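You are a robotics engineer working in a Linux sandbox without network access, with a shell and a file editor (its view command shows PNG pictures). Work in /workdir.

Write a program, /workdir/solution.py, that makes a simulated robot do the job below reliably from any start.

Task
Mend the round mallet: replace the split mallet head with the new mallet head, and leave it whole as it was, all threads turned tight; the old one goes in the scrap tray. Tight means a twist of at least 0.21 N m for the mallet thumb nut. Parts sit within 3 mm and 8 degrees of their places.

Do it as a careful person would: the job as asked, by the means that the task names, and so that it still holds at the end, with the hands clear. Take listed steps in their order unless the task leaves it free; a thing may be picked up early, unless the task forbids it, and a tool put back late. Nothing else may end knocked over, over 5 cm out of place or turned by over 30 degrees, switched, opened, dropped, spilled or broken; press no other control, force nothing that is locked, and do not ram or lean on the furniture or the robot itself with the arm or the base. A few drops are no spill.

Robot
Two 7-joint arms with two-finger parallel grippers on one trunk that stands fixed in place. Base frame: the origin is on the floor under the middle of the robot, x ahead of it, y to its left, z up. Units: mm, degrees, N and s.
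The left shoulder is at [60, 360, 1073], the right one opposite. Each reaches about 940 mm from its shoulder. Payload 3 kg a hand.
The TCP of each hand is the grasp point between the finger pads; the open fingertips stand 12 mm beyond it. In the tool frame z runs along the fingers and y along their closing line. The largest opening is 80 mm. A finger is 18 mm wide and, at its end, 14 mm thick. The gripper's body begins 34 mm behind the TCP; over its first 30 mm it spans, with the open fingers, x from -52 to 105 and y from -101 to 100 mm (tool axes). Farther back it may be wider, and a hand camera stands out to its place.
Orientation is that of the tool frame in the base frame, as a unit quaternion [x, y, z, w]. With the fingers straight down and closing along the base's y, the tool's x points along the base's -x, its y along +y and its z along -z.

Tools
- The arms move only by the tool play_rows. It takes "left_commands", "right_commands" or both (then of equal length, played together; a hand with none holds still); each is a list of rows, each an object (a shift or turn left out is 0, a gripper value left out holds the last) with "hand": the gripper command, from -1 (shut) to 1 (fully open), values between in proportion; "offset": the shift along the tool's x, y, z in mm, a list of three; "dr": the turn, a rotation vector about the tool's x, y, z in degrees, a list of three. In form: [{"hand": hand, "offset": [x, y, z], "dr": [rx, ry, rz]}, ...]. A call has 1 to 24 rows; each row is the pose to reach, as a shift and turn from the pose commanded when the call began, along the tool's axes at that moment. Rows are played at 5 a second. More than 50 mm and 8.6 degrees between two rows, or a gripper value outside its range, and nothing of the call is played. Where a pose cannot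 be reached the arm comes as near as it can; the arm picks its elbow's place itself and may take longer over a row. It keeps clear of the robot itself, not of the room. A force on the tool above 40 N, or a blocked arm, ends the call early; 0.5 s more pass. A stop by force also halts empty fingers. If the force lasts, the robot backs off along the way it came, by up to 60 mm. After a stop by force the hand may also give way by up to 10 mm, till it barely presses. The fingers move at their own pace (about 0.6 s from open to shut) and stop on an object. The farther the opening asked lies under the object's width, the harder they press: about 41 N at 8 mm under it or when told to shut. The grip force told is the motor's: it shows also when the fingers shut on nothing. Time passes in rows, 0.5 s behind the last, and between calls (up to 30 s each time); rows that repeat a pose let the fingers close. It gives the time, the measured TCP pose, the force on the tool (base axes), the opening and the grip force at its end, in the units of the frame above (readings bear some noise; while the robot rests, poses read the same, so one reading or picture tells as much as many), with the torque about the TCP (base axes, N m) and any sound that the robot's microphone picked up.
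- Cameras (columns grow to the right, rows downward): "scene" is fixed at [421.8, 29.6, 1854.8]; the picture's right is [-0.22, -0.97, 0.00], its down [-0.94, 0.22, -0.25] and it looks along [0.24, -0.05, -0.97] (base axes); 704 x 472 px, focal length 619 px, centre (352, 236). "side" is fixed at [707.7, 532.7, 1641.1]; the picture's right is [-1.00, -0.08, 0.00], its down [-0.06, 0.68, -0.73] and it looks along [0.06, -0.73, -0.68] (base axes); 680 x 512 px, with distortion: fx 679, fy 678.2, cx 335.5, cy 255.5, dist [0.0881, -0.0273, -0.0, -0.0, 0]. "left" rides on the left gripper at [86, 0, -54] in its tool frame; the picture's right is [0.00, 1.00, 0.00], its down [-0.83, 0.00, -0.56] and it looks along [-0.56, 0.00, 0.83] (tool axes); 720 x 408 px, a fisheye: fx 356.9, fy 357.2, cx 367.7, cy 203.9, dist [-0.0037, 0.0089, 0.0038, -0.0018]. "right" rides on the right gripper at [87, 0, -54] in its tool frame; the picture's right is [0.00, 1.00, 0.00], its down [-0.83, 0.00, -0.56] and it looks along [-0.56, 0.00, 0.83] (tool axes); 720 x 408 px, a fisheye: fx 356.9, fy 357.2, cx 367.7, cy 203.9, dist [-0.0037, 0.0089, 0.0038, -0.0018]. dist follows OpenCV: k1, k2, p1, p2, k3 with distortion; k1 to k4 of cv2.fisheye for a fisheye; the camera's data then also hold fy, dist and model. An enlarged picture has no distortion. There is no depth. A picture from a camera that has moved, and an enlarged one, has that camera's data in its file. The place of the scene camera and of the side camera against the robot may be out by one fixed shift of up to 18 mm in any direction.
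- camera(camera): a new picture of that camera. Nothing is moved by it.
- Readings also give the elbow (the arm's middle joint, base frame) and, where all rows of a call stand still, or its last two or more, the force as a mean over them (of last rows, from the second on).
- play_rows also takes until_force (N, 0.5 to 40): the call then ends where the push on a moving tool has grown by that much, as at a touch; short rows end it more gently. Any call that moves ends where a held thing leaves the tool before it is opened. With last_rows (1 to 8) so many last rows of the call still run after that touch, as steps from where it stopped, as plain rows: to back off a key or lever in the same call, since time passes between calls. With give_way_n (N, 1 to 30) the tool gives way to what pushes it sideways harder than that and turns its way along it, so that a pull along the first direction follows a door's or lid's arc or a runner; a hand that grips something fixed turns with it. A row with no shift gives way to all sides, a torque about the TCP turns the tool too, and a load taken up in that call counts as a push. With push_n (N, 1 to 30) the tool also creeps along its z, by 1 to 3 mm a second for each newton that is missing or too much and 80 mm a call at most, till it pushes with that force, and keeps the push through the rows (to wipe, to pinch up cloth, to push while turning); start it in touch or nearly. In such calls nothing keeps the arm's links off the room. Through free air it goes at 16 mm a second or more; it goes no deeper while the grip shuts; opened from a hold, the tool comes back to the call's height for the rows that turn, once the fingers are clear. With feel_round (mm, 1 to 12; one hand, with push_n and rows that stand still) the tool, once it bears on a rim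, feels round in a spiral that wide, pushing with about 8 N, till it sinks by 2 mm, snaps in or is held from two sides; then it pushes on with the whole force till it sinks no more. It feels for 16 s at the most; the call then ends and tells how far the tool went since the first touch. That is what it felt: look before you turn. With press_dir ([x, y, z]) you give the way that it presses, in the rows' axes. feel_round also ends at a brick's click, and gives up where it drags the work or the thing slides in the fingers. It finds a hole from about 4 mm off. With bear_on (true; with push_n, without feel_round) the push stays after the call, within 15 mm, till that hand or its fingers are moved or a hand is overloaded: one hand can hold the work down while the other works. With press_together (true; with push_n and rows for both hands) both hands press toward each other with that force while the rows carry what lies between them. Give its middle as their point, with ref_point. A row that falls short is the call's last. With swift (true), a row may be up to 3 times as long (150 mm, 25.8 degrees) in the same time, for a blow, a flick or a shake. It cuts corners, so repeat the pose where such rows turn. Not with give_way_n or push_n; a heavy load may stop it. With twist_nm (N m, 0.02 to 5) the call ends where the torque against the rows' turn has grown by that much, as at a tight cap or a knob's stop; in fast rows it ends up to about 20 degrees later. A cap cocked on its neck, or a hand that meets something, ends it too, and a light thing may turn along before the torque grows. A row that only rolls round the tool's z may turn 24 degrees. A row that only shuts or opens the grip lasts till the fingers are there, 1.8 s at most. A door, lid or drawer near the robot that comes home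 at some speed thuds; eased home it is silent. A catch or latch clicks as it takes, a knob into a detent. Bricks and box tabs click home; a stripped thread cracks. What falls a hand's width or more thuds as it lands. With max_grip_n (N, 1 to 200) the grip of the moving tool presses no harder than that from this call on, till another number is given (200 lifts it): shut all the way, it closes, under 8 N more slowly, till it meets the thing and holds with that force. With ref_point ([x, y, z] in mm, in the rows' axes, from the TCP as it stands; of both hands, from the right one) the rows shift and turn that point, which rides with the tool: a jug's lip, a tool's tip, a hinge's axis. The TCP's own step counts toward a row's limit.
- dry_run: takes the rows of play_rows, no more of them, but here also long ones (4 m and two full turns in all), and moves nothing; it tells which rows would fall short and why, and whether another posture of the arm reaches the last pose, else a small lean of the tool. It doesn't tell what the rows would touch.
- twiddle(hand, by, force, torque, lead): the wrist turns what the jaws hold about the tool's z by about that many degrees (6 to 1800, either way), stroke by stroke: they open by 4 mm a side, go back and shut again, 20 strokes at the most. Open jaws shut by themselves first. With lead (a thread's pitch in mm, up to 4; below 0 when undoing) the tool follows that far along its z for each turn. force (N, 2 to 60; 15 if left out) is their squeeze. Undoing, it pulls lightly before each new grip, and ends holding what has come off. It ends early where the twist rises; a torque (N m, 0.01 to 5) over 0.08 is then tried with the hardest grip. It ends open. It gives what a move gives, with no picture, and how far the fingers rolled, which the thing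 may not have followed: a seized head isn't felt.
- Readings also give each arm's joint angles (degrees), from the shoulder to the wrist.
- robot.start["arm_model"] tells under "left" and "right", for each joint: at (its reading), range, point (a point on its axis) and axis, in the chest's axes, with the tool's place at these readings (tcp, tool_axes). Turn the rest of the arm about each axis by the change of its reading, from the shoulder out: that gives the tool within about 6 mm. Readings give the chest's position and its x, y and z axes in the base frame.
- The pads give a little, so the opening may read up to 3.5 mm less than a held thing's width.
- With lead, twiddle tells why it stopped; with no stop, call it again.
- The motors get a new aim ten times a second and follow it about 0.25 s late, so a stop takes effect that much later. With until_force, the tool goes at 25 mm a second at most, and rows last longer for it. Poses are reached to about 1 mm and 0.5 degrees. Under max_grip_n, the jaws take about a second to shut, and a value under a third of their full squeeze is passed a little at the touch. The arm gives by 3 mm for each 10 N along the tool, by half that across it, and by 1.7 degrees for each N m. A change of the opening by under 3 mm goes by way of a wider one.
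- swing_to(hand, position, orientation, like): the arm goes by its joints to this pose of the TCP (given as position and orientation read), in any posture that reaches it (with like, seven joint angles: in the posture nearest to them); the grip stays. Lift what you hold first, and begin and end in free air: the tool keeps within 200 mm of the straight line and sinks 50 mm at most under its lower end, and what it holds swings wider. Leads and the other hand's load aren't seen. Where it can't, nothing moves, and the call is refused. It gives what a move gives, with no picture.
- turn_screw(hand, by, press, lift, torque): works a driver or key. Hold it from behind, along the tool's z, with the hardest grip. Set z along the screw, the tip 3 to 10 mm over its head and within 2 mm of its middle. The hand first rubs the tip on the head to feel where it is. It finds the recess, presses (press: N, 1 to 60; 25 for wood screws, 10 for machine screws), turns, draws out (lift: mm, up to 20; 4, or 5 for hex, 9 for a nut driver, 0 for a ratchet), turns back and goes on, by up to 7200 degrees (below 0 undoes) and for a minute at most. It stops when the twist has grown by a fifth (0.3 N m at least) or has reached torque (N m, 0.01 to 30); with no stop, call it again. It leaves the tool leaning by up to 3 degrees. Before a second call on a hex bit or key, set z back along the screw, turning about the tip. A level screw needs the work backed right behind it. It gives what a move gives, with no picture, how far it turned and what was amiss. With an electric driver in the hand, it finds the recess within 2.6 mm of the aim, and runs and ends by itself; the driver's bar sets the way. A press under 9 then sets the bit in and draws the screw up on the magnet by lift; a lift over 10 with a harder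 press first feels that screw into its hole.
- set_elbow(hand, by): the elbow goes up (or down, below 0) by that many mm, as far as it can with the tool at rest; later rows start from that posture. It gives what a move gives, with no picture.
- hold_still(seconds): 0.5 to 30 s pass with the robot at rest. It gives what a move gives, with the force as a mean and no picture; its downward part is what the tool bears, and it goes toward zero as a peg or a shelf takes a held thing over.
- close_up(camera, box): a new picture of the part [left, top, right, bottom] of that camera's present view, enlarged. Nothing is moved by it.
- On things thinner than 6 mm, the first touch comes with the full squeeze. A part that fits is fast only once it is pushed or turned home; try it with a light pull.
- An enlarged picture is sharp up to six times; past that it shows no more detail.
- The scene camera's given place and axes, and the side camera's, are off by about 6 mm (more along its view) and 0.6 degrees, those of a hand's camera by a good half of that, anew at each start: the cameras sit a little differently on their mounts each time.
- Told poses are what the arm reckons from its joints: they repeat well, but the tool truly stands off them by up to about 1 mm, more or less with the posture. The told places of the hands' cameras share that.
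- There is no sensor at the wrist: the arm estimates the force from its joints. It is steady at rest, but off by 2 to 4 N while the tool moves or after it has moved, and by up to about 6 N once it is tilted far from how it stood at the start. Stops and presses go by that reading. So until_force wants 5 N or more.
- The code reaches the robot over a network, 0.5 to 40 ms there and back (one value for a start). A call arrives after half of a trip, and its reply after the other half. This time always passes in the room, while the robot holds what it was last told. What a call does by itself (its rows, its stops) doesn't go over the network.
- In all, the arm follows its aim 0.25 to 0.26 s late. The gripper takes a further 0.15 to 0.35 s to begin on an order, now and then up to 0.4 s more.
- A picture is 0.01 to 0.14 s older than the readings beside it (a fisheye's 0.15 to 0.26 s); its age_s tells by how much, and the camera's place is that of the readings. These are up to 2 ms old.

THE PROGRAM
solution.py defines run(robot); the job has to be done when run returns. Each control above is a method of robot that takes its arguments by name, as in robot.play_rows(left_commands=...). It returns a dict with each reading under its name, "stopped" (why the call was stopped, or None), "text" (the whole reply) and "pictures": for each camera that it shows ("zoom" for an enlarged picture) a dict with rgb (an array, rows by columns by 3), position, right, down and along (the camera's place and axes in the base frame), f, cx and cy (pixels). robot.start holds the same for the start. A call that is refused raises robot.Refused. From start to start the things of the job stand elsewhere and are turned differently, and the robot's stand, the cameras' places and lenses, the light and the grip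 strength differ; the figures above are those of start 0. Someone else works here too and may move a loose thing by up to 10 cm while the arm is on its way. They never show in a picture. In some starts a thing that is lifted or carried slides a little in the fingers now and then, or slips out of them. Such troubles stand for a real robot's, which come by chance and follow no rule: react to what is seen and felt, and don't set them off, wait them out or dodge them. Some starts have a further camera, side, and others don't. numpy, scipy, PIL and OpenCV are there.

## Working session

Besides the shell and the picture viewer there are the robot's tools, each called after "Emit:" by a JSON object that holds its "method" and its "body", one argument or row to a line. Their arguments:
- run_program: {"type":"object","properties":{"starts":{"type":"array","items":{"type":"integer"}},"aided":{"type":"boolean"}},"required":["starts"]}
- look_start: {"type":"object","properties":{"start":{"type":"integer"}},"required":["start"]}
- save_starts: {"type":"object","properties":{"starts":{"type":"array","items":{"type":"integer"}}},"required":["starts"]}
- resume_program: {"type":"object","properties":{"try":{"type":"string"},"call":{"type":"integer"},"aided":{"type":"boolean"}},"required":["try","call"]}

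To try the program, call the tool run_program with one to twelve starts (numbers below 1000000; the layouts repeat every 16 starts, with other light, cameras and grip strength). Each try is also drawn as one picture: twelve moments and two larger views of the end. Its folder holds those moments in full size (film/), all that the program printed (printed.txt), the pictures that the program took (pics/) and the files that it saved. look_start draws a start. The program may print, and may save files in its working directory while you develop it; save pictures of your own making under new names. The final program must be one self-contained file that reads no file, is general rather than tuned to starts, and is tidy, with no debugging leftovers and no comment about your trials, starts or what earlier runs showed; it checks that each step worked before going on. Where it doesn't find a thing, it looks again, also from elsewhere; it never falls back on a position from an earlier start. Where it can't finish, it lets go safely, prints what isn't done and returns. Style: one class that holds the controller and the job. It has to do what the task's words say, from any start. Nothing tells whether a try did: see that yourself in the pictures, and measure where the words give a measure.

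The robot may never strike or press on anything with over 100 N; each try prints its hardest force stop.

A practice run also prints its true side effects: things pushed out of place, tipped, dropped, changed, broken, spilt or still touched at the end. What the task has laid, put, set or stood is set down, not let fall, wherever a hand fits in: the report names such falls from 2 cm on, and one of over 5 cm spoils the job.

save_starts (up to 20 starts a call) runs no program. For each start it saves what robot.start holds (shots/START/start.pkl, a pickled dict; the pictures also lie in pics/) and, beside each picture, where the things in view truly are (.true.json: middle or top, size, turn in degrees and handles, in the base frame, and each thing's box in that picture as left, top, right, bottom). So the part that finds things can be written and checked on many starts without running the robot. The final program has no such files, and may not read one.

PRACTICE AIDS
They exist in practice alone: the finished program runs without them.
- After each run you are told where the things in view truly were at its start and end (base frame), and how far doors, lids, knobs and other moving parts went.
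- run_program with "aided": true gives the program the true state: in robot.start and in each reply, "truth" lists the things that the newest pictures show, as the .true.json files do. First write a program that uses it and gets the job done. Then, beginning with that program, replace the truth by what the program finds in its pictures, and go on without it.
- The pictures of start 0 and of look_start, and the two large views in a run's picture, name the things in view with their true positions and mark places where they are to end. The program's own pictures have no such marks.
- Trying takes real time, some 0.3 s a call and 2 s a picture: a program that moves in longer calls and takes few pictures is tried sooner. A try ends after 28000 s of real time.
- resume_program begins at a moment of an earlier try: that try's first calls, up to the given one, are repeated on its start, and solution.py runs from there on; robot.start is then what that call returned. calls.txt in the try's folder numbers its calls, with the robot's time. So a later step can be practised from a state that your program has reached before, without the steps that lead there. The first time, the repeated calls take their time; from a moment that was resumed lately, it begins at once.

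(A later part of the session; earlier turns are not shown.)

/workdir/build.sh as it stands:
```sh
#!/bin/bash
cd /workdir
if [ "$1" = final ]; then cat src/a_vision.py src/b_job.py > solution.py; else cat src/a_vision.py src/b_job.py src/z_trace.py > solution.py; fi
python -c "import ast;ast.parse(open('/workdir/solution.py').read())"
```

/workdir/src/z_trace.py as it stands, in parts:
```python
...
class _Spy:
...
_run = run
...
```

Emit:
{"method": "run_program", "body": {
  "starts": [0,2,14,16],
  "aided": true
}}

```text
start 0: the program crashed; ended at 11 s after 6 calls; force stops 0; side effects: none; picture: runs/008_start0/film.png
truly, at the start (base frame, mm): new mallet head middle [644.0, 53.0, 886.0], turned 139.0 degrees; brass hoop middle [615.0, -80.0, 1031.0], turned -90.0 degrees; crown washer middle [615.0, -80.0, 1044.0], turned -90.0 degrees; mallet thumb nut middle [615.0, -80.0, 1057.0], turned -90.0 degrees; split mallet head middle [615.0, -80.0, 1002.0], turned -90.0 degrees; mallet scrap top [738.0, -103.0, 854.0], turned -140.0 degrees; mallet handle middle [615.0, -80.0, 961.0], turned -90.0 degrees
truly, at the end (base frame, mm): new mallet head middle [644.0, 53.0, 886.0], turned 139.0 degrees; brass hoop middle [615.0, -80.0, 1031.0], turned -90.0 degrees; crown washer middle [615.0, -80.0, 1044.0], turned -90.0 degrees; mallet thumb nut middle [615.0, -80.0, 1057.0], turned -90.0 degrees; split mallet head middle [615.0, -80.0, 1002.0], turned -90.0 degrees; mallet scrap top [738.0, -103.0, 854.0], turned -140.0 degrees; mallet handle middle [615.0, -80.0, 961.0], turned -90.0 degrees; scrap tray middle [738.0, -103.0, 865.0], turned -140.0 degrees; leaflet middle [987.0, -45.0, 965.0], turned -94.0 degrees
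Traceback (most recent call last):
  File "solution.py", line 1117, in run
    _run(_Spy(robot)); j = _job[0]
    ~~~~^^^^^^^^^^^^^
  File "solution.py", line 1051, in run
    job.mend()
    ~~~~~~~~^^
  File "solution.py", line 1036, in mend
    self.find_things()
    ~~~~~~~~~~~~~~~~^^
  File "solution.py", line 1026, in find_things
    self.use()
    ~~~~~~~~^^
  File "solution.py", line 521, in use
    self.calibrate()
    ~~~~~~~~~~~~~~^^
  File "solution.py", line 1081, in new
    try: r = old(self, *a, **k)
             ~~~^^^^^^^^^^^^^^^
  File "solution.py", line 709, in calibrate
    collar = self.spot_mallet(self.picture(hand), heights, apart(MAP, self.collar) < 80)
                              ~~~~~~~~~~~~^^^^^^
  File "solution.py", line 1110, in _pic2
    T = [(t["name"].split()[-2][:3] + t["name"].split()[-1][:3], t["centre"][:2], t["foot_top_z"][0], *([t["tilt"]] if t["tilt"] else [])) for t in self.robot.truth or [] if "centre" in t]
          ~~~~~~~~~~~~~~~~~^^^^
IndexError: list index out of range

start 2: the program crashed; ended at 12 s after 9 calls; force stops 0; side effects: none; picture: runs/008_start2/film.png
truly, at the start (base frame, mm): new mallet head middle [745.0, 4.0, 886.0], turned -178.0 degrees; brass hoop middle [615.0, -130.0, 1031.0], turned -90.0 degrees; crown washer middle [615.0, -130.0, 1044.0], turned -90.0 degrees; mallet thumb nut middle [615.0, -130.0, 1057.0], turned -90.0 degrees; split mallet head middle [615.0, -130.0, 1002.0], turned -90.0 degrees; mallet scrap top [830.0, -253.0, 854.0], turned -90.0 degrees; mallet handle middle [615.0, -130.0, 961.0], turned -90.0 degrees
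truly, at the end (base frame, mm): new mallet head middle [745.0, 4.0, 886.0], turned -178.0 degrees; brass hoop middle [615.0, -130.0, 1031.0], turned -90.0 degrees; crown washer middle [615.0, -130.0, 1044.0], turned -90.0 degrees; mallet thumb nut middle [615.0, -130.0, 1057.0], turned -90.0 degrees; split mallet head middle [615.0, -130.0, 1002.0], turned -90.0 degrees; mallet scrap top [830.0, -253.0, 854.0], turned -90.0 degrees; mallet handle middle [615.0, -130.0, 961.0], turned -90.0 degrees; scrap tray middle [830.0, -253.0, 865.0], turned -90.0 degrees; leaflet middle [1020.0, -132.0, 965.0], turned -91.0 degrees
Traceback (most recent call last):
  File "solution.py", line 1117, in run
    _run(_Spy(robot)); j = _job[0]
    ~~~~^^^^^^^^^^^^^
  File "solution.py", line 1051, in run
    job.mend()
    ~~~~~~~~^^
  File "solution.py", line 1036, in mend
    self.find_things()
    ~~~~~~~~~~~~~~~~^^
  File "solution.py", line 1026, in find_things
    self.use()
    ~~~~~~~~^^
  File "solution.py", line 521, in use
    self.calibrate()
    ~~~~~~~~~~~~~~^^
  File "solution.py", line 1081, in new
    try: r = old(self, *a, **k)
             ~~~^^^^^^^^^^^^^^^
  File "solution.py", line 714, in calibrate
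    one = self.see_mallet(self.mallet_picture(), shift=5)
                          ~~~~~~~~~~~~~~~~~~~^^
  File "solution.py", line 672, in mallet_picture
    return self.picture(self.hand, points)
           ~~~~~~~~~~~~^^^^^^^^^^^^^^^^^^^
  File "solution.py", line 1110, in _pic2
    T = [(t["name"].split()[-2][:3] + t["name"].split()[-1][:3], t["centre"][:2], t["foot_top_z"][0], *([t["tilt"]] if t["tilt"] else [])) for t in self.robot.truth or [] if "centre" in t]
          ~~~~~~~~~~~~~~~~~^^^^
IndexError: list index out of range

start 14: the program crashed; ended at 12 s after 9 calls; force stops 0; side effects: none; picture: runs/008_start14/film.png
truly, at the start (base frame, mm): new mallet head middle [626.0, -2.0, 886.0], turned 23.0 degrees; brass hoop middle [615.0, 120.0, 1031.0], turned -90.0 degrees; crown washer middle [615.0, 120.0, 1044.0], turned -90.0 degrees; mallet thumb nut middle [615.0, 120.0, 1057.0], turned -90.0 degrees; split mallet head middle [615.0, 120.0, 1002.0], turned -90.0 degrees; mallet scrap top [830.0, -3.0, 854.0], turned -90.0 degrees; mallet handle middle [615.0, 120.0, 961.0], turned -90.0 degrees
truly, at the end (base frame, mm): new mallet head middle [626.0, -2.0, 886.0], turned 23.0 degrees; brass hoop middle [615.0, 120.0, 1031.0], turned -90.0 degrees; crown washer middle [615.0, 120.0, 1044.0], turned -90.0 degrees; mallet thumb nut middle [615.0, 120.0, 1057.0], turned -90.0 degrees; split mallet head middle [615.0, 120.0, 1002.0], turned -90.0 degrees; mallet scrap top [830.0, -3.0, 854.0], turned -90.0 degrees; mallet handle middle [615.0, 120.0, 961.0], turned -90.0 degrees; scrap tray middle [830.0, -3.0, 865.0], turned -90.0 degrees; leaflet middle [1024.0, 147.0, 965.0], turned -87.0 degrees
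Traceback (most recent call last):
  File "solution.py", line 1117, in run
    _run(_Spy(robot)); j = _job[0]
    ~~~~^^^^^^^^^^^^^
  File "solution.py", line 1051, in run
    job.mend()
    ~~~~~~~~^^
  File "solution.py", line 1036, in mend
    self.find_things()
    ~~~~~~~~~~~~~~~~^^
  File "solution.py", line 1026, in find_things
    self.use()
    ~~~~~~~~^^
  File "solution.py", line 521, in use
    self.calibrate()
    ~~~~~~~~~~~~~~^^
  File "solution.py", line 1081, in new
    try: r = old(self, *a, **k)
             ~~~^^^^^^^^^^^^^^^
  File "solution.py", line 714, in calibrate
    one = self.see_mallet(self.mallet_picture(), shift=5)
                          ~~~~~~~~~~~~~~~~~~~^^
  File "solution.py", line 672, in mallet_picture
    return self.picture(self.hand, points)
           ~~~~~~~~~~~~^^^^^^^^^^^^^^^^^^^
  File "solution.py", line 1110, in _pic2
    T = [(t["name"].split()[-2][:3] + t["name"].split()[-1][:3], t["centre"][:2], t["foot_top_z"][0], *([t["tilt"]] if t["tilt"] else [])) for t in self.robot.truth or [] if "centre" in t]
          ~~~~~~~~~~~~~~~~~^^^^
IndexError: list index out of range

start 16: the program crashed; ended at 10 s after 6 calls; force stops 0; side effects: none; picture: runs/008_start16/film.png
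truly, at the start (base frame, mm): new mallet head middle [644.0, 53.0, 886.0], turned 139.0 degrees; brass hoop middle [615.0, -80.0, 1031.0], turned -90.0 degrees; crown washer middle [615.0, -80.0, 1044.0], turned -90.0 degrees; mallet thumb nut middle [615.0, -80.0, 1057.0], turned -90.0 degrees; split mallet head middle [615.0, -80.0, 1002.0], turned -90.0 degrees; mallet scrap top [738.0, -103.0, 854.0], turned -140.0 degrees; mallet handle middle [615.0, -80.0, 961.0], turned -90.0 degrees
truly, at the end (base frame, mm): new mallet head middle [644.0, 53.0, 886.0], turned 139.0 degrees; brass hoop middle [615.0, -80.0, 1031.0], turned -90.0 degrees; crown washer middle [615.0, -80.0, 1044.0], turned -90.0 degrees; mallet thumb nut middle [615.0, -80.0, 1057.0], turned -90.0 degrees; split mallet head middle [615.0, -80.0, 1002.0], turned -90.0 degrees; mallet scrap top [738.0, -103.0, 854.0], turned -140.0 degrees; mallet handle middle [615.0, -80.0, 961.0], turned -90.0 degrees; scrap tray middle [738.0, -103.0, 865.0], turned -140.0 degrees; leaflet middle [987.0, -45.0, 965.0], turned -94.0 degrees
Traceback (most recent call last):
  File "solution.py", line 1117, in run
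    _run(_Spy(robot)); j = _job[0]
    ~~~~^^^^^^^^^^^^^
  File "solution.py", line 1051, in run
    job.mend()
    ~~~~~~~~^^
  File "solution.py", line 1036, in mend
    self.find_things()
    ~~~~~~~~~~~~~~~~^^
  File "solution.py", line 1026, in find_things
    self.use()
    ~~~~~~~~^^
  File "solution.py", line 521, in use
    self.calibrate()
    ~~~~~~~~~~~~~~^^
  File "solution.py", line 1081, in new
    try: r = old(self, *a, **k)
             ~~~^^^^^^^^^^^^^^^
  File "solution.py", line 709, in calibrate
    collar = self.spot_mallet(self.picture(hand), heights, apart(MAP, self.collar) < 80)
                              ~~~~~~~~~~~~^^^^^^
  File "solution.py", line 1110, in _pic2
    T = [(t["name"].split()[-2][:3] + t["name"].split()[-1][:3], t["centre"][:2], t["foot_top_z"][0], *([t["tilt"]] if t["tilt"] else [])) for t in self.robot.truth or [] if "centre" in t]
          ~~~~~~~~~~~~~~~~~^^^^
IndexError: list index out of range
```

```bash
cd /workdir; python - <<'EOF'
s=open('src/z_trace.py').read()
s=s.replace('t["name"].split()[-2][:3] + t["name"].split()[-1][:3]','t["name"][:3] + t["name"].split()[-1][:3]').replace('if "centre" in t]','if "centre" in t and " " in t["name"] and "tray" not in t["name"]]')
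s=s.replace('''    _run(_Spy(robot)); j = _job[0]
''','''    try: _run(_Spy(robot))
    except Exception as e:
        import traceback; traceback.print_exc(file=_log); print("CRASH", repr(e))
    j = _job[0]
''')
open('src/z_trace.py','w').write(s)
EOF
./build.sh; cat runs/008_start2/trace.txt
```

```text
   5.0  pic#1 call 3 scene wide 
   5.0  > spot_mallet pic arr
   5.0   pic#2 call 4 scene zoom [(malhea,[745,4],850),(brahoo,[615,-130],1024),(crowas,[615,-130],1038),(thunut,[615,-130],1050),(malhea,[615,-130],966)]
   5.0   fit#2 5 [ 624.1 -136.5  963.4] d [ 1.8 -0.7 -9.2] e0.78
   5.0   fit#2 5 [ 624.4 -136.5  961. ] d [-0.5 -1.   8.2] e0.78
   5.0   fit#2 5 [ 624.7 -136.4  958.5] d [-2.8 -1.4 25.5] e0.77
   5.0   fit#2 5 [ 625.  -136.3  956.1] d [-5.1 -1.7 42.9] e0.76
   5.0   fit#2 5 [ 625.1 -136.3  955.1] d [-7.6 -2.1 61.7] e0.76
   5.0  < spot_mallet [ 624.1 -136.5  963.4] cpu1.4
   5.0  > calibrate
   9.8   pic#3 call 6 right wide 
   9.8   > spot_mallet pic [938.4 963.4 988.4] arr
   9.8    pic#4 call 7 right zoom [(malhea,[745,4],850),(brahoo,[615,-130],1024),(crowas,[615,-130],1038),(thunut,[615,-130],1050),(malhea,[615,-130],966),(malhan,[615,-130],858),(scrtra,[830,-253],850)]
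   9.8    fit#4 5 [ 613.5 -130.3  965.7] d [ 14.    8.2 -33.7] e0.68
   9.8    fit#4 5 [ 613.5 -130.3  965.5] d [  6.3   3.9 -15.9] e0.68
   9.8    fit#4 5 [ 613.6 -130.3  965.4] d [-1.4 -0.3  1.9] e0.68
   9.8    fit#4 5 [ 613.6 -130.3  965.3] d [-9.2 -4.5 19.8] e0.68
   9.8    fit#4 5 [ 634.3 -119.   920.1] d [ 3.8  2.5 -7.4] e0.39
   9.8   < spot_mallet [ 613.5 -130.3  965.5] cpu1.1
  12.0   !! calibrate IndexError('list index out of range')
```

Emit:
{"method": "run_program", "body": {
  "starts": [0,2,14,16],
  "aided": true
}}

```text
start 0: the program ran to its end; ended at 124 s after 71 calls; force stops 0; side effects: mallet nut is still touched; picture: runs/009_start0/film.png
truly, at the start (base frame, mm): new mallet head middle [644.0, 53.0, 886.0], turned 139.0 degrees; brass hoop middle [615.0, -80.0, 1031.0], turned -90.0 degrees; crown washer middle [615.0, -80.0, 1044.0], turned -90.0 degrees; mallet thumb nut middle [615.0, -80.0, 1057.0], turned -90.0 degrees; split mallet head middle [615.0, -80.0, 1002.0], turned -90.0 degrees; mallet scrap top [738.0, -103.0, 854.0], turned -140.0 degrees; mallet handle middle [615.0, -80.0, 961.0], turned -90.0 degrees
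truly, at the end (base frame, mm): new mallet head middle [644.0, 53.0, 886.0], turned 139.0 degrees; brass hoop middle [615.0, -80.0, 1031.0], turned -89.0 degrees; crown washer middle [615.0, -80.0, 1044.0], turned -90.0 degrees; mallet thumb nut middle [599.0, -210.0, 900.0], turned 131.0 degrees; split mallet head middle [615.0, -80.0, 1002.0], turned -90.0 degrees; mallet scrap top [738.0, -103.0, 854.0], turned -140.0 degrees; mallet handle middle [615.0, -80.0, 961.0], turned -90.0 degrees; scrap tray middle [738.0, -103.0, 865.0], turned -140.0 degrees; leaflet middle [987.0, -45.0, 965.0], turned -94.0 degrees; yellow waxing cloth middle [696.0, -616.0, 759.0], its own corners [[690.0, -629.0, 746.0], [628.0, -679.0, 749.0], [789.0, -721.0, 767.0], [761.0, -501.0, 758.0]], 47% lying open
CRASH KeyError('foot_top_z')

start 2: the program ran to its end; ended at 167 s after 100 calls; force stops 0; side effects: mallet ring is still touched; picture: runs/009_start2/film.png
truly, at the start (base frame, mm): new mallet head middle [745.0, 4.0, 886.0], turned -178.0 degrees; brass hoop middle [615.0, -130.0, 1031.0], turned -90.0 degrees; crown washer middle [615.0, -130.0, 1044.0], turned -90.0 degrees; mallet thumb nut middle [615.0, -130.0, 1057.0], turned -90.0 degrees; split mallet head middle [615.0, -130.0, 1002.0], turned -90.0 degrees; mallet scrap top [830.0, -253.0, 854.0], turned -90.0 degrees; mallet handle middle [615.0, -130.0, 961.0], turned -90.0 degrees
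truly, at the end (base frame, mm): new mallet head middle [745.0, 4.0, 886.0], turned -178.0 degrees; brass hoop middle [615.0, -130.0, 1031.0], turned -90.0 degrees; crown washer middle [675.0, -259.0, 901.0], turned -13.0 degrees; mallet thumb nut middle [600.0, 92.0, 857.0], turned 95.0 degrees; split mallet head middle [615.0, -130.0, 1002.0], turned -90.0 degrees; mallet scrap top [830.0, -253.0, 854.0], turned -90.0 degrees; mallet handle middle [615.0, -130.0, 961.0], turned -90.0 degrees; scrap tray middle [830.0, -253.0, 865.0], turned -90.0 degrees; leaflet middle [1020.0, -132.0, 965.0], turned -91.0 degrees; yellow waxing cloth middle [696.0, -666.0, 759.0], its own corners [[690.0, -679.0, 746.0], [628.0, -729.0, 749.0], [789.0, -771.0, 767.0], [761.0, -551.0, 758.0]], 47% lying open; washing tray middle [780.0, -660.0, 751.0], turned -90.0 degrees
CRASH KeyError('foot_top_z')

start 14: the program ran to its end; ended at 462 s after 306 calls; force stops 0; side effects: none; picture: runs/009_start14/film.png
truly, at the start (base frame, mm): new mallet head middle [626.0, -2.0, 886.0], turned 23.0 degrees; brass hoop middle [615.0, 120.0, 1031.0], turned -90.0 degrees; crown washer middle [615.0, 120.0, 1044.0], turned -90.0 degrees; mallet thumb nut middle [615.0, 120.0, 1057.0], turned -90.0 degrees; split mallet head middle [615.0, 120.0, 1002.0], turned -90.0 degrees; mallet scrap top [830.0, -3.0, 854.0], turned -90.0 degrees; mallet handle middle [615.0, 120.0, 961.0], turned -90.0 degrees
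truly, at the end (base frame, mm): new mallet head middle [615.0, 120.0, 1002.0], turned -150.0 degrees; brass hoop middle [616.0, 120.0, 1031.0], turned -90.0 degrees; crown washer middle [616.0, 120.0, 1044.0], turned -90.0 degrees; mallet thumb nut middle [615.0, 120.0, 1057.0], turned -153.0 degrees; split mallet head middle [835.0, 6.0, 890.0], turned -74.0 degrees; mallet scrap top [830.0, -3.0, 854.0], turned -90.0 degrees
Trying again: the washer catches on its way down.
Trying again: the washer catches on its way down.
Trying again: the nut catches on its way down.
Done: the mallet has its new head and a tight nut, and the split head is in the tray.

start 16: the program ran to its end; ended at 155 s after 92 calls; force stops 0; side effects: mallet ring is still touched; picture: runs/009_start16/film.png
truly, at the start (base frame, mm): new mallet head middle [644.0, 53.0, 886.0], turned 139.0 degrees; brass hoop middle [615.0, -80.0, 1031.0], turned -90.0 degrees; crown washer middle [615.0, -80.0, 1044.0], turned -90.0 degrees; mallet thumb nut middle [615.0, -80.0, 1057.0], turned -90.0 degrees; split mallet head middle [615.0, -80.0, 1002.0], turned -90.0 degrees; mallet scrap top [738.0, -103.0, 854.0], turned -140.0 degrees; mallet handle middle [615.0, -80.0, 961.0], turned -90.0 degrees
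truly, at the end (base frame, mm): new mallet head middle [644.0, 53.0, 886.0], turned 139.0 degrees; brass hoop middle [615.0, -80.0, 1031.0], turned -89.0 degrees; crown washer middle [600.0, -210.0, 900.0], turned -40.0 degrees; mallet thumb nut middle [576.0, 139.0, 857.0], turned 27.0 degrees; split mallet head middle [615.0, -80.0, 1002.0], turned -89.0 degrees; mallet scrap top [738.0, -103.0, 854.0], turned -140.0 degrees; mallet handle middle [615.0, -80.0, 961.0], turned -88.0 degrees; scrap tray middle [738.0, -103.0, 865.0], turned -140.0 degrees; leaflet middle [987.0, -45.0, 965.0], turned -94.0 degrees; yellow waxing cloth middle [696.0, -616.0, 759.0], its own corners [[690.0, -629.0, 746.0], [628.0, -679.0, 749.0], [789.0, -721.0, 767.0], [761.0, -501.0, 758.0]], 47% lying open
CRASH KeyError('foot_top_z')
```

```bash
cd /workdir; sed -i 's/if "centre" in t and " " in t\["name"\] and "tray" not in t\["name"\]/if any(w in t["name"] for w in ("head", "hoop", "washer", "nut", "handle")) and "foot_top_z" in t/' src/z_trace.py; ./build.sh; awk '$1>105' runs/009_start14/trace.txt | grep -v -e '> feel_down' -e '< feel_down' -e '> plan' -e look_round -e wide -e '< see_top' -e '> see_top' -e '> carry' | sed -E 's/\{.until_force.: ([0-9.]+)\}/uf\1/; s/ +/ /g; s/ Tz.* w / w /; s/ g [0-9.]+ q7 [-0-9.]+//; s/zoom \[.*//; s/\[.stopped: the force on the tool changed by as much as was asked/[STOP/' | grep -v 'pic#' | cut -c1-150 | awk '$1>215 && $1<385'
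```

```text
 216.5 play l 8 uf9.0 [835.6 7. 933.5] F [-2.5 -0.4 -2.1] w 43.5 
 218.6 play l 9 uf6.0 [835. 6.8 927.2] F [-2.6 -0.6 0. ] w 43.5 ["stopped in row 8 (left hand): the force on the tool changed by as much as was asked;
 219.8 play l 1 [834.9 6.8 927.1] F [-3.1 -1.1 -0.4] w 62.5 
 221.1 fit#28 1 [835.3 7.2 851.8] d [ 0.3 -0.3 -1.3] e0.51
 221.1 > transfer new head mallet
 221.1 > pick new head mallet
 221.1 < plan (left,yaw149/lean22.0)
 231.9 fit#30 1 [626.1 0. 848.2] d [ 1.5 0.5 -2.4] e0.52
 236.6 play l 6 uf11 [626.8 0.3 923. ] F [-2.9 1.3 -0.5] w 62.5 
 241.1 play l 1 [626.4 0.3 922.1] F [-2.9 2.3 0.5] w 42.8 
 243.4 > slide_on
 250.9 < carry [616.1 120.9 965.5]
 250.9 fit#31 1 [ 616.2 121.6 1086.7] d [0.7 0.2 0.5] tilt [-0.7 -0.3] e0.67
 258.6 play l 21 uf9.0 [ 616.5 120.5 1043.2] F [-3.2 -1. -1.9] w 42.8 
 260.4 play l 6 uf6.0 [ 616.5 120.4 1040. ] F [-1.6 -1. -2.7] w 42.8 ["stopped in row 6 (left hand): the force on the tool changed by as much as was a
 261.5 play l 1 [ 616.5 120.3 1040. ] F [-1.6 -1.2 -2.1] w 61.8 
 263.1 fit#32 1 [616.1 120.6 966.2] d [ 0. -0.3 0.7] e0.53
 263.1 fit#32 2 [616.3 120.6 966. ] d [ 0.2 -0.3 0.5] e0.53
 263.1 > transfer hoop mallet
 263.1 > pick hoop mallet
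 263.1 < plan (left,yaw-73/lean0.0)
 267.8 fit#34 1 [801.7 163.2 850.7] d [ 0.7 -1.3 1.7] e0.58
 272.3 play l 5 uf11 [802.2 163. 865.1] F [-3.1 0.8 -1.1] w 74.8 
 276.1 play l 1 [801.7 163.3 864.8] F [-3. -0.5 -2.3] w 56.1 
 278.8 > slide_on
 281.2 < carry [ 616.3 120.6 1024. ]
 281.2 fit#35 1 [ 615.9 119.8 1097.8] d [-0.3 0.5 1.6] tilt [-0.3 -0.3] e0.66
 281.2 fit#35 2 [616.3 120.7 966.1] d [-0. 0.1 0.1] e0.60
 286.8 play l 10 uf9.0 [ 616.9 120.3 1040.8] F [-1.9 -0.8 -1.4] w 56.1 
 288.4 play l 6 uf6.0 [ 616.9 120.6 1038. ] F [-2. -0.8 0.2] w 56.1 ["stopped in row 5 (left hand): the force on the tool changed by as much as was as
 289.5 play l 1 [ 616.9 120.6 1038. ] F [-2.1 -1.2 0.2] w 75.1 
 291.0 fit#36 1 [ 616.2 121. 1025.2] d [-0. 0.3 1.1] e0.67
 291.0 fit#36 3 [616.4 120.9 966.9] d [0.1 0.2 0.7] e0.57
 291.0 > transfer washer mallet
 291.0 > pick washer mallet
 291.0 < plan (left,yaw2/lean0.0)
 296.5 fit#38 1 [801.9 364.3 852. ] d [ 0.8 -0.6 2.7] e0.50
 299.3 play l 6 uf11 [802.1 364. 866. ] F [-2.4 1.1 -1.7] w 60.1 
 303.7 play l 1 [802.3 363.8 866. ] F [-1.7 0.3 -1.1] w 41.4 
 307.1 > slide_on
 309.6 < carry [ 616.4 120.9 1038.9]
 309.6 fit#39 1 [ 616. 121.1 1097.1] d [-0. -0.3 0.1] tilt [-0.8 0.3] e0.68
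 309.6 fit#39 3 [616.5 120.2 966.9] d [ 0.1 -0.7 -0. ] e0.63
 313.0 play l 7 uf9.0 [ 617.6 119.8 1080.1] F [-1.5 -0.7 0.1] w 41.4 ["stopped in row 3 (left hand): the force on the tool changed by as much as was a
 313.0 !! slide_on RuntimeError('the washer catches on its way down')
 313.0 > recover washer
 314.2 > slide_on
 315.1 < carry [ 616.5 120.2 1038.9]
 315.1 fit#40 1 [ 616.4 119.4 1097.6] d [-0.4 -0.2 0.3] tilt [ 0.7 -0.4] e0.68
 315.1 fit#40 3 [616.3 120.5 966.8] d [-0.2 0.4 -0.1] e0.64
 319.3 play l 7 uf9.0 [ 617.5 120.2 1080. ] F [-1. 2.1 -1.3] w 41.4 ["stopped in row 3 (left hand): the force on the tool changed by as much as was as
 319.3 !! slide_on RuntimeError('the washer catches on its way down')
 319.3 > recover washer
 320.4 > slide_on
 321.4 < carry [ 616.3 120.5 1038.8]
 321.4 fit#41 1 [ 616.8 120.9 1097.2] d [ 0.2 0.3 -0.3] tilt [0.4 0.2] e0.67
 321.4 fit#41 3 [616.4 120.9 966.7] d [ 0.1 0.4 -0. ] e0.63
 325.5 play l 7 uf9.0 [ 617.3 120.3 1056.3] F [-1.8 1.8 -2. ] w 41.4 
 327.4 play l 6 uf6.0 [ 616.9 120.4 1053.3] F [-3. -0.2 -0.6] w 41.4 ["stopped in row 6 (left hand): the force on the tool changed by as much as was a
 328.5 play l 1 [ 617. 120.4 1053.3] F [-2.8 -0.5 -1. ] w 60.4 
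 329.9 fit#42 1 [ 615.8 120.7 1039.5] d [-0.6 -0.2 0.7] e0.63
 329.9 fit#42 4 [616.3 120.7 967. ] d [-0.1 -0.2 0.3] e0.55
 329.9 > transfer nut mallet
 329.9 > pick nut mallet
 329.9 < plan (left,yaw-21/lean0.0)
 334.5 fit#44 1 [750.2 264.2 851.8] d [ 0.4 -0.5 2.5] e0.65
 338.1 play l 5 uf11 [749.8 263.8 866.2] F [-2. -0.4 0.3] w 48.4 
 342.2 play l 1 [749.9 263.8 865.6] F [-1.4 -0.3 -1.7] w 28.8 
 345.6 > slide_on
 347.5 < carry [ 616.3 120.7 1051. ]
 347.5 fit#45 1 [ 617.3 119.7 1097.5] d [ 0.3 -0.3 0. ] tilt [-0.5 -0.3] e0.75
 347.5 fit#45 4 [616.2 120.1 967. ] d [-0. -0.6 -0. ] e0.61
 350.8 play l 3 uf9.0 [ 616.3 120.3 1080.1] F [-1.3 0.2 5. ] w 28.8 
 352.0 play l 8 uf6.0 [ 616.8 120.2 1079.8] F [-1.8 1.3 1.4] w 28.8 ["stopped in row 3 (left hand): the force on the tool changed by as much as was as
 352.0 !! slide_on RuntimeError('the nut catches on its way down')
 352.0 > recover nut
 353.2 > slide_on
 354.1 < carry [ 616.2 120.1 1051. ]
 354.1 fit#46 1 [ 616. 120.5 1098.1] d [-0.1 0. -0. ] tilt [ 0. -0.3] e0.75
 354.1 fit#46 4 [616.2 120.8 967.2] d [-0. 0.7 0.2] e0.61
 358.3 play l 3 uf9.0 [ 615.9 120.8 1077.6] F [-3.8 0.4 -1.4] w 28.8 
 360.2 play l 6 uf6.0 [ 615.5 121.1 1072.5] F [-1.9 1.2 0.4] w 28.8 ["stopped in row 6 (left hand): the force on the tool changed by as much as was as
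 361.3 play l 1 [ 615.5 121.1 1072.5] F [-1.4 0.5 0.4] w 47.9 
 362.5 fit#47 1 [ 615.2 121.5 1058.6] d [-1. 0.6 -0.7] e0.71
 362.5 fit#47 4 [616.6 121.2 966.6] d [ 0.4 0.4 -0.6] e0.51
 362.5 > tighten
 363.7 fit#48 1 [ 615. 121.3 1058.8] d [-1.6 0.1 0.2] e0.68
 363.7 fit#48 4 [616.5 120.9 966.4] d [-0.1 -0.3 -0.2] e0.50
 368.5 play l 6 uf11 [ 616.2 121. 1072.7] F [-1.3 0.4 0.1] w 39.8 
 373.2 play l 14 {'twist_nm': 0.25} [ 616.2 120.6 1072. ] F [-2.1 0.9 -0.7] w 28.6 
 382.0 play l 14 {'twist_nm': 0.25} [ 616. 121.2 1070.7] F [-2.1 -0.1 2.7] w 28.8 
```

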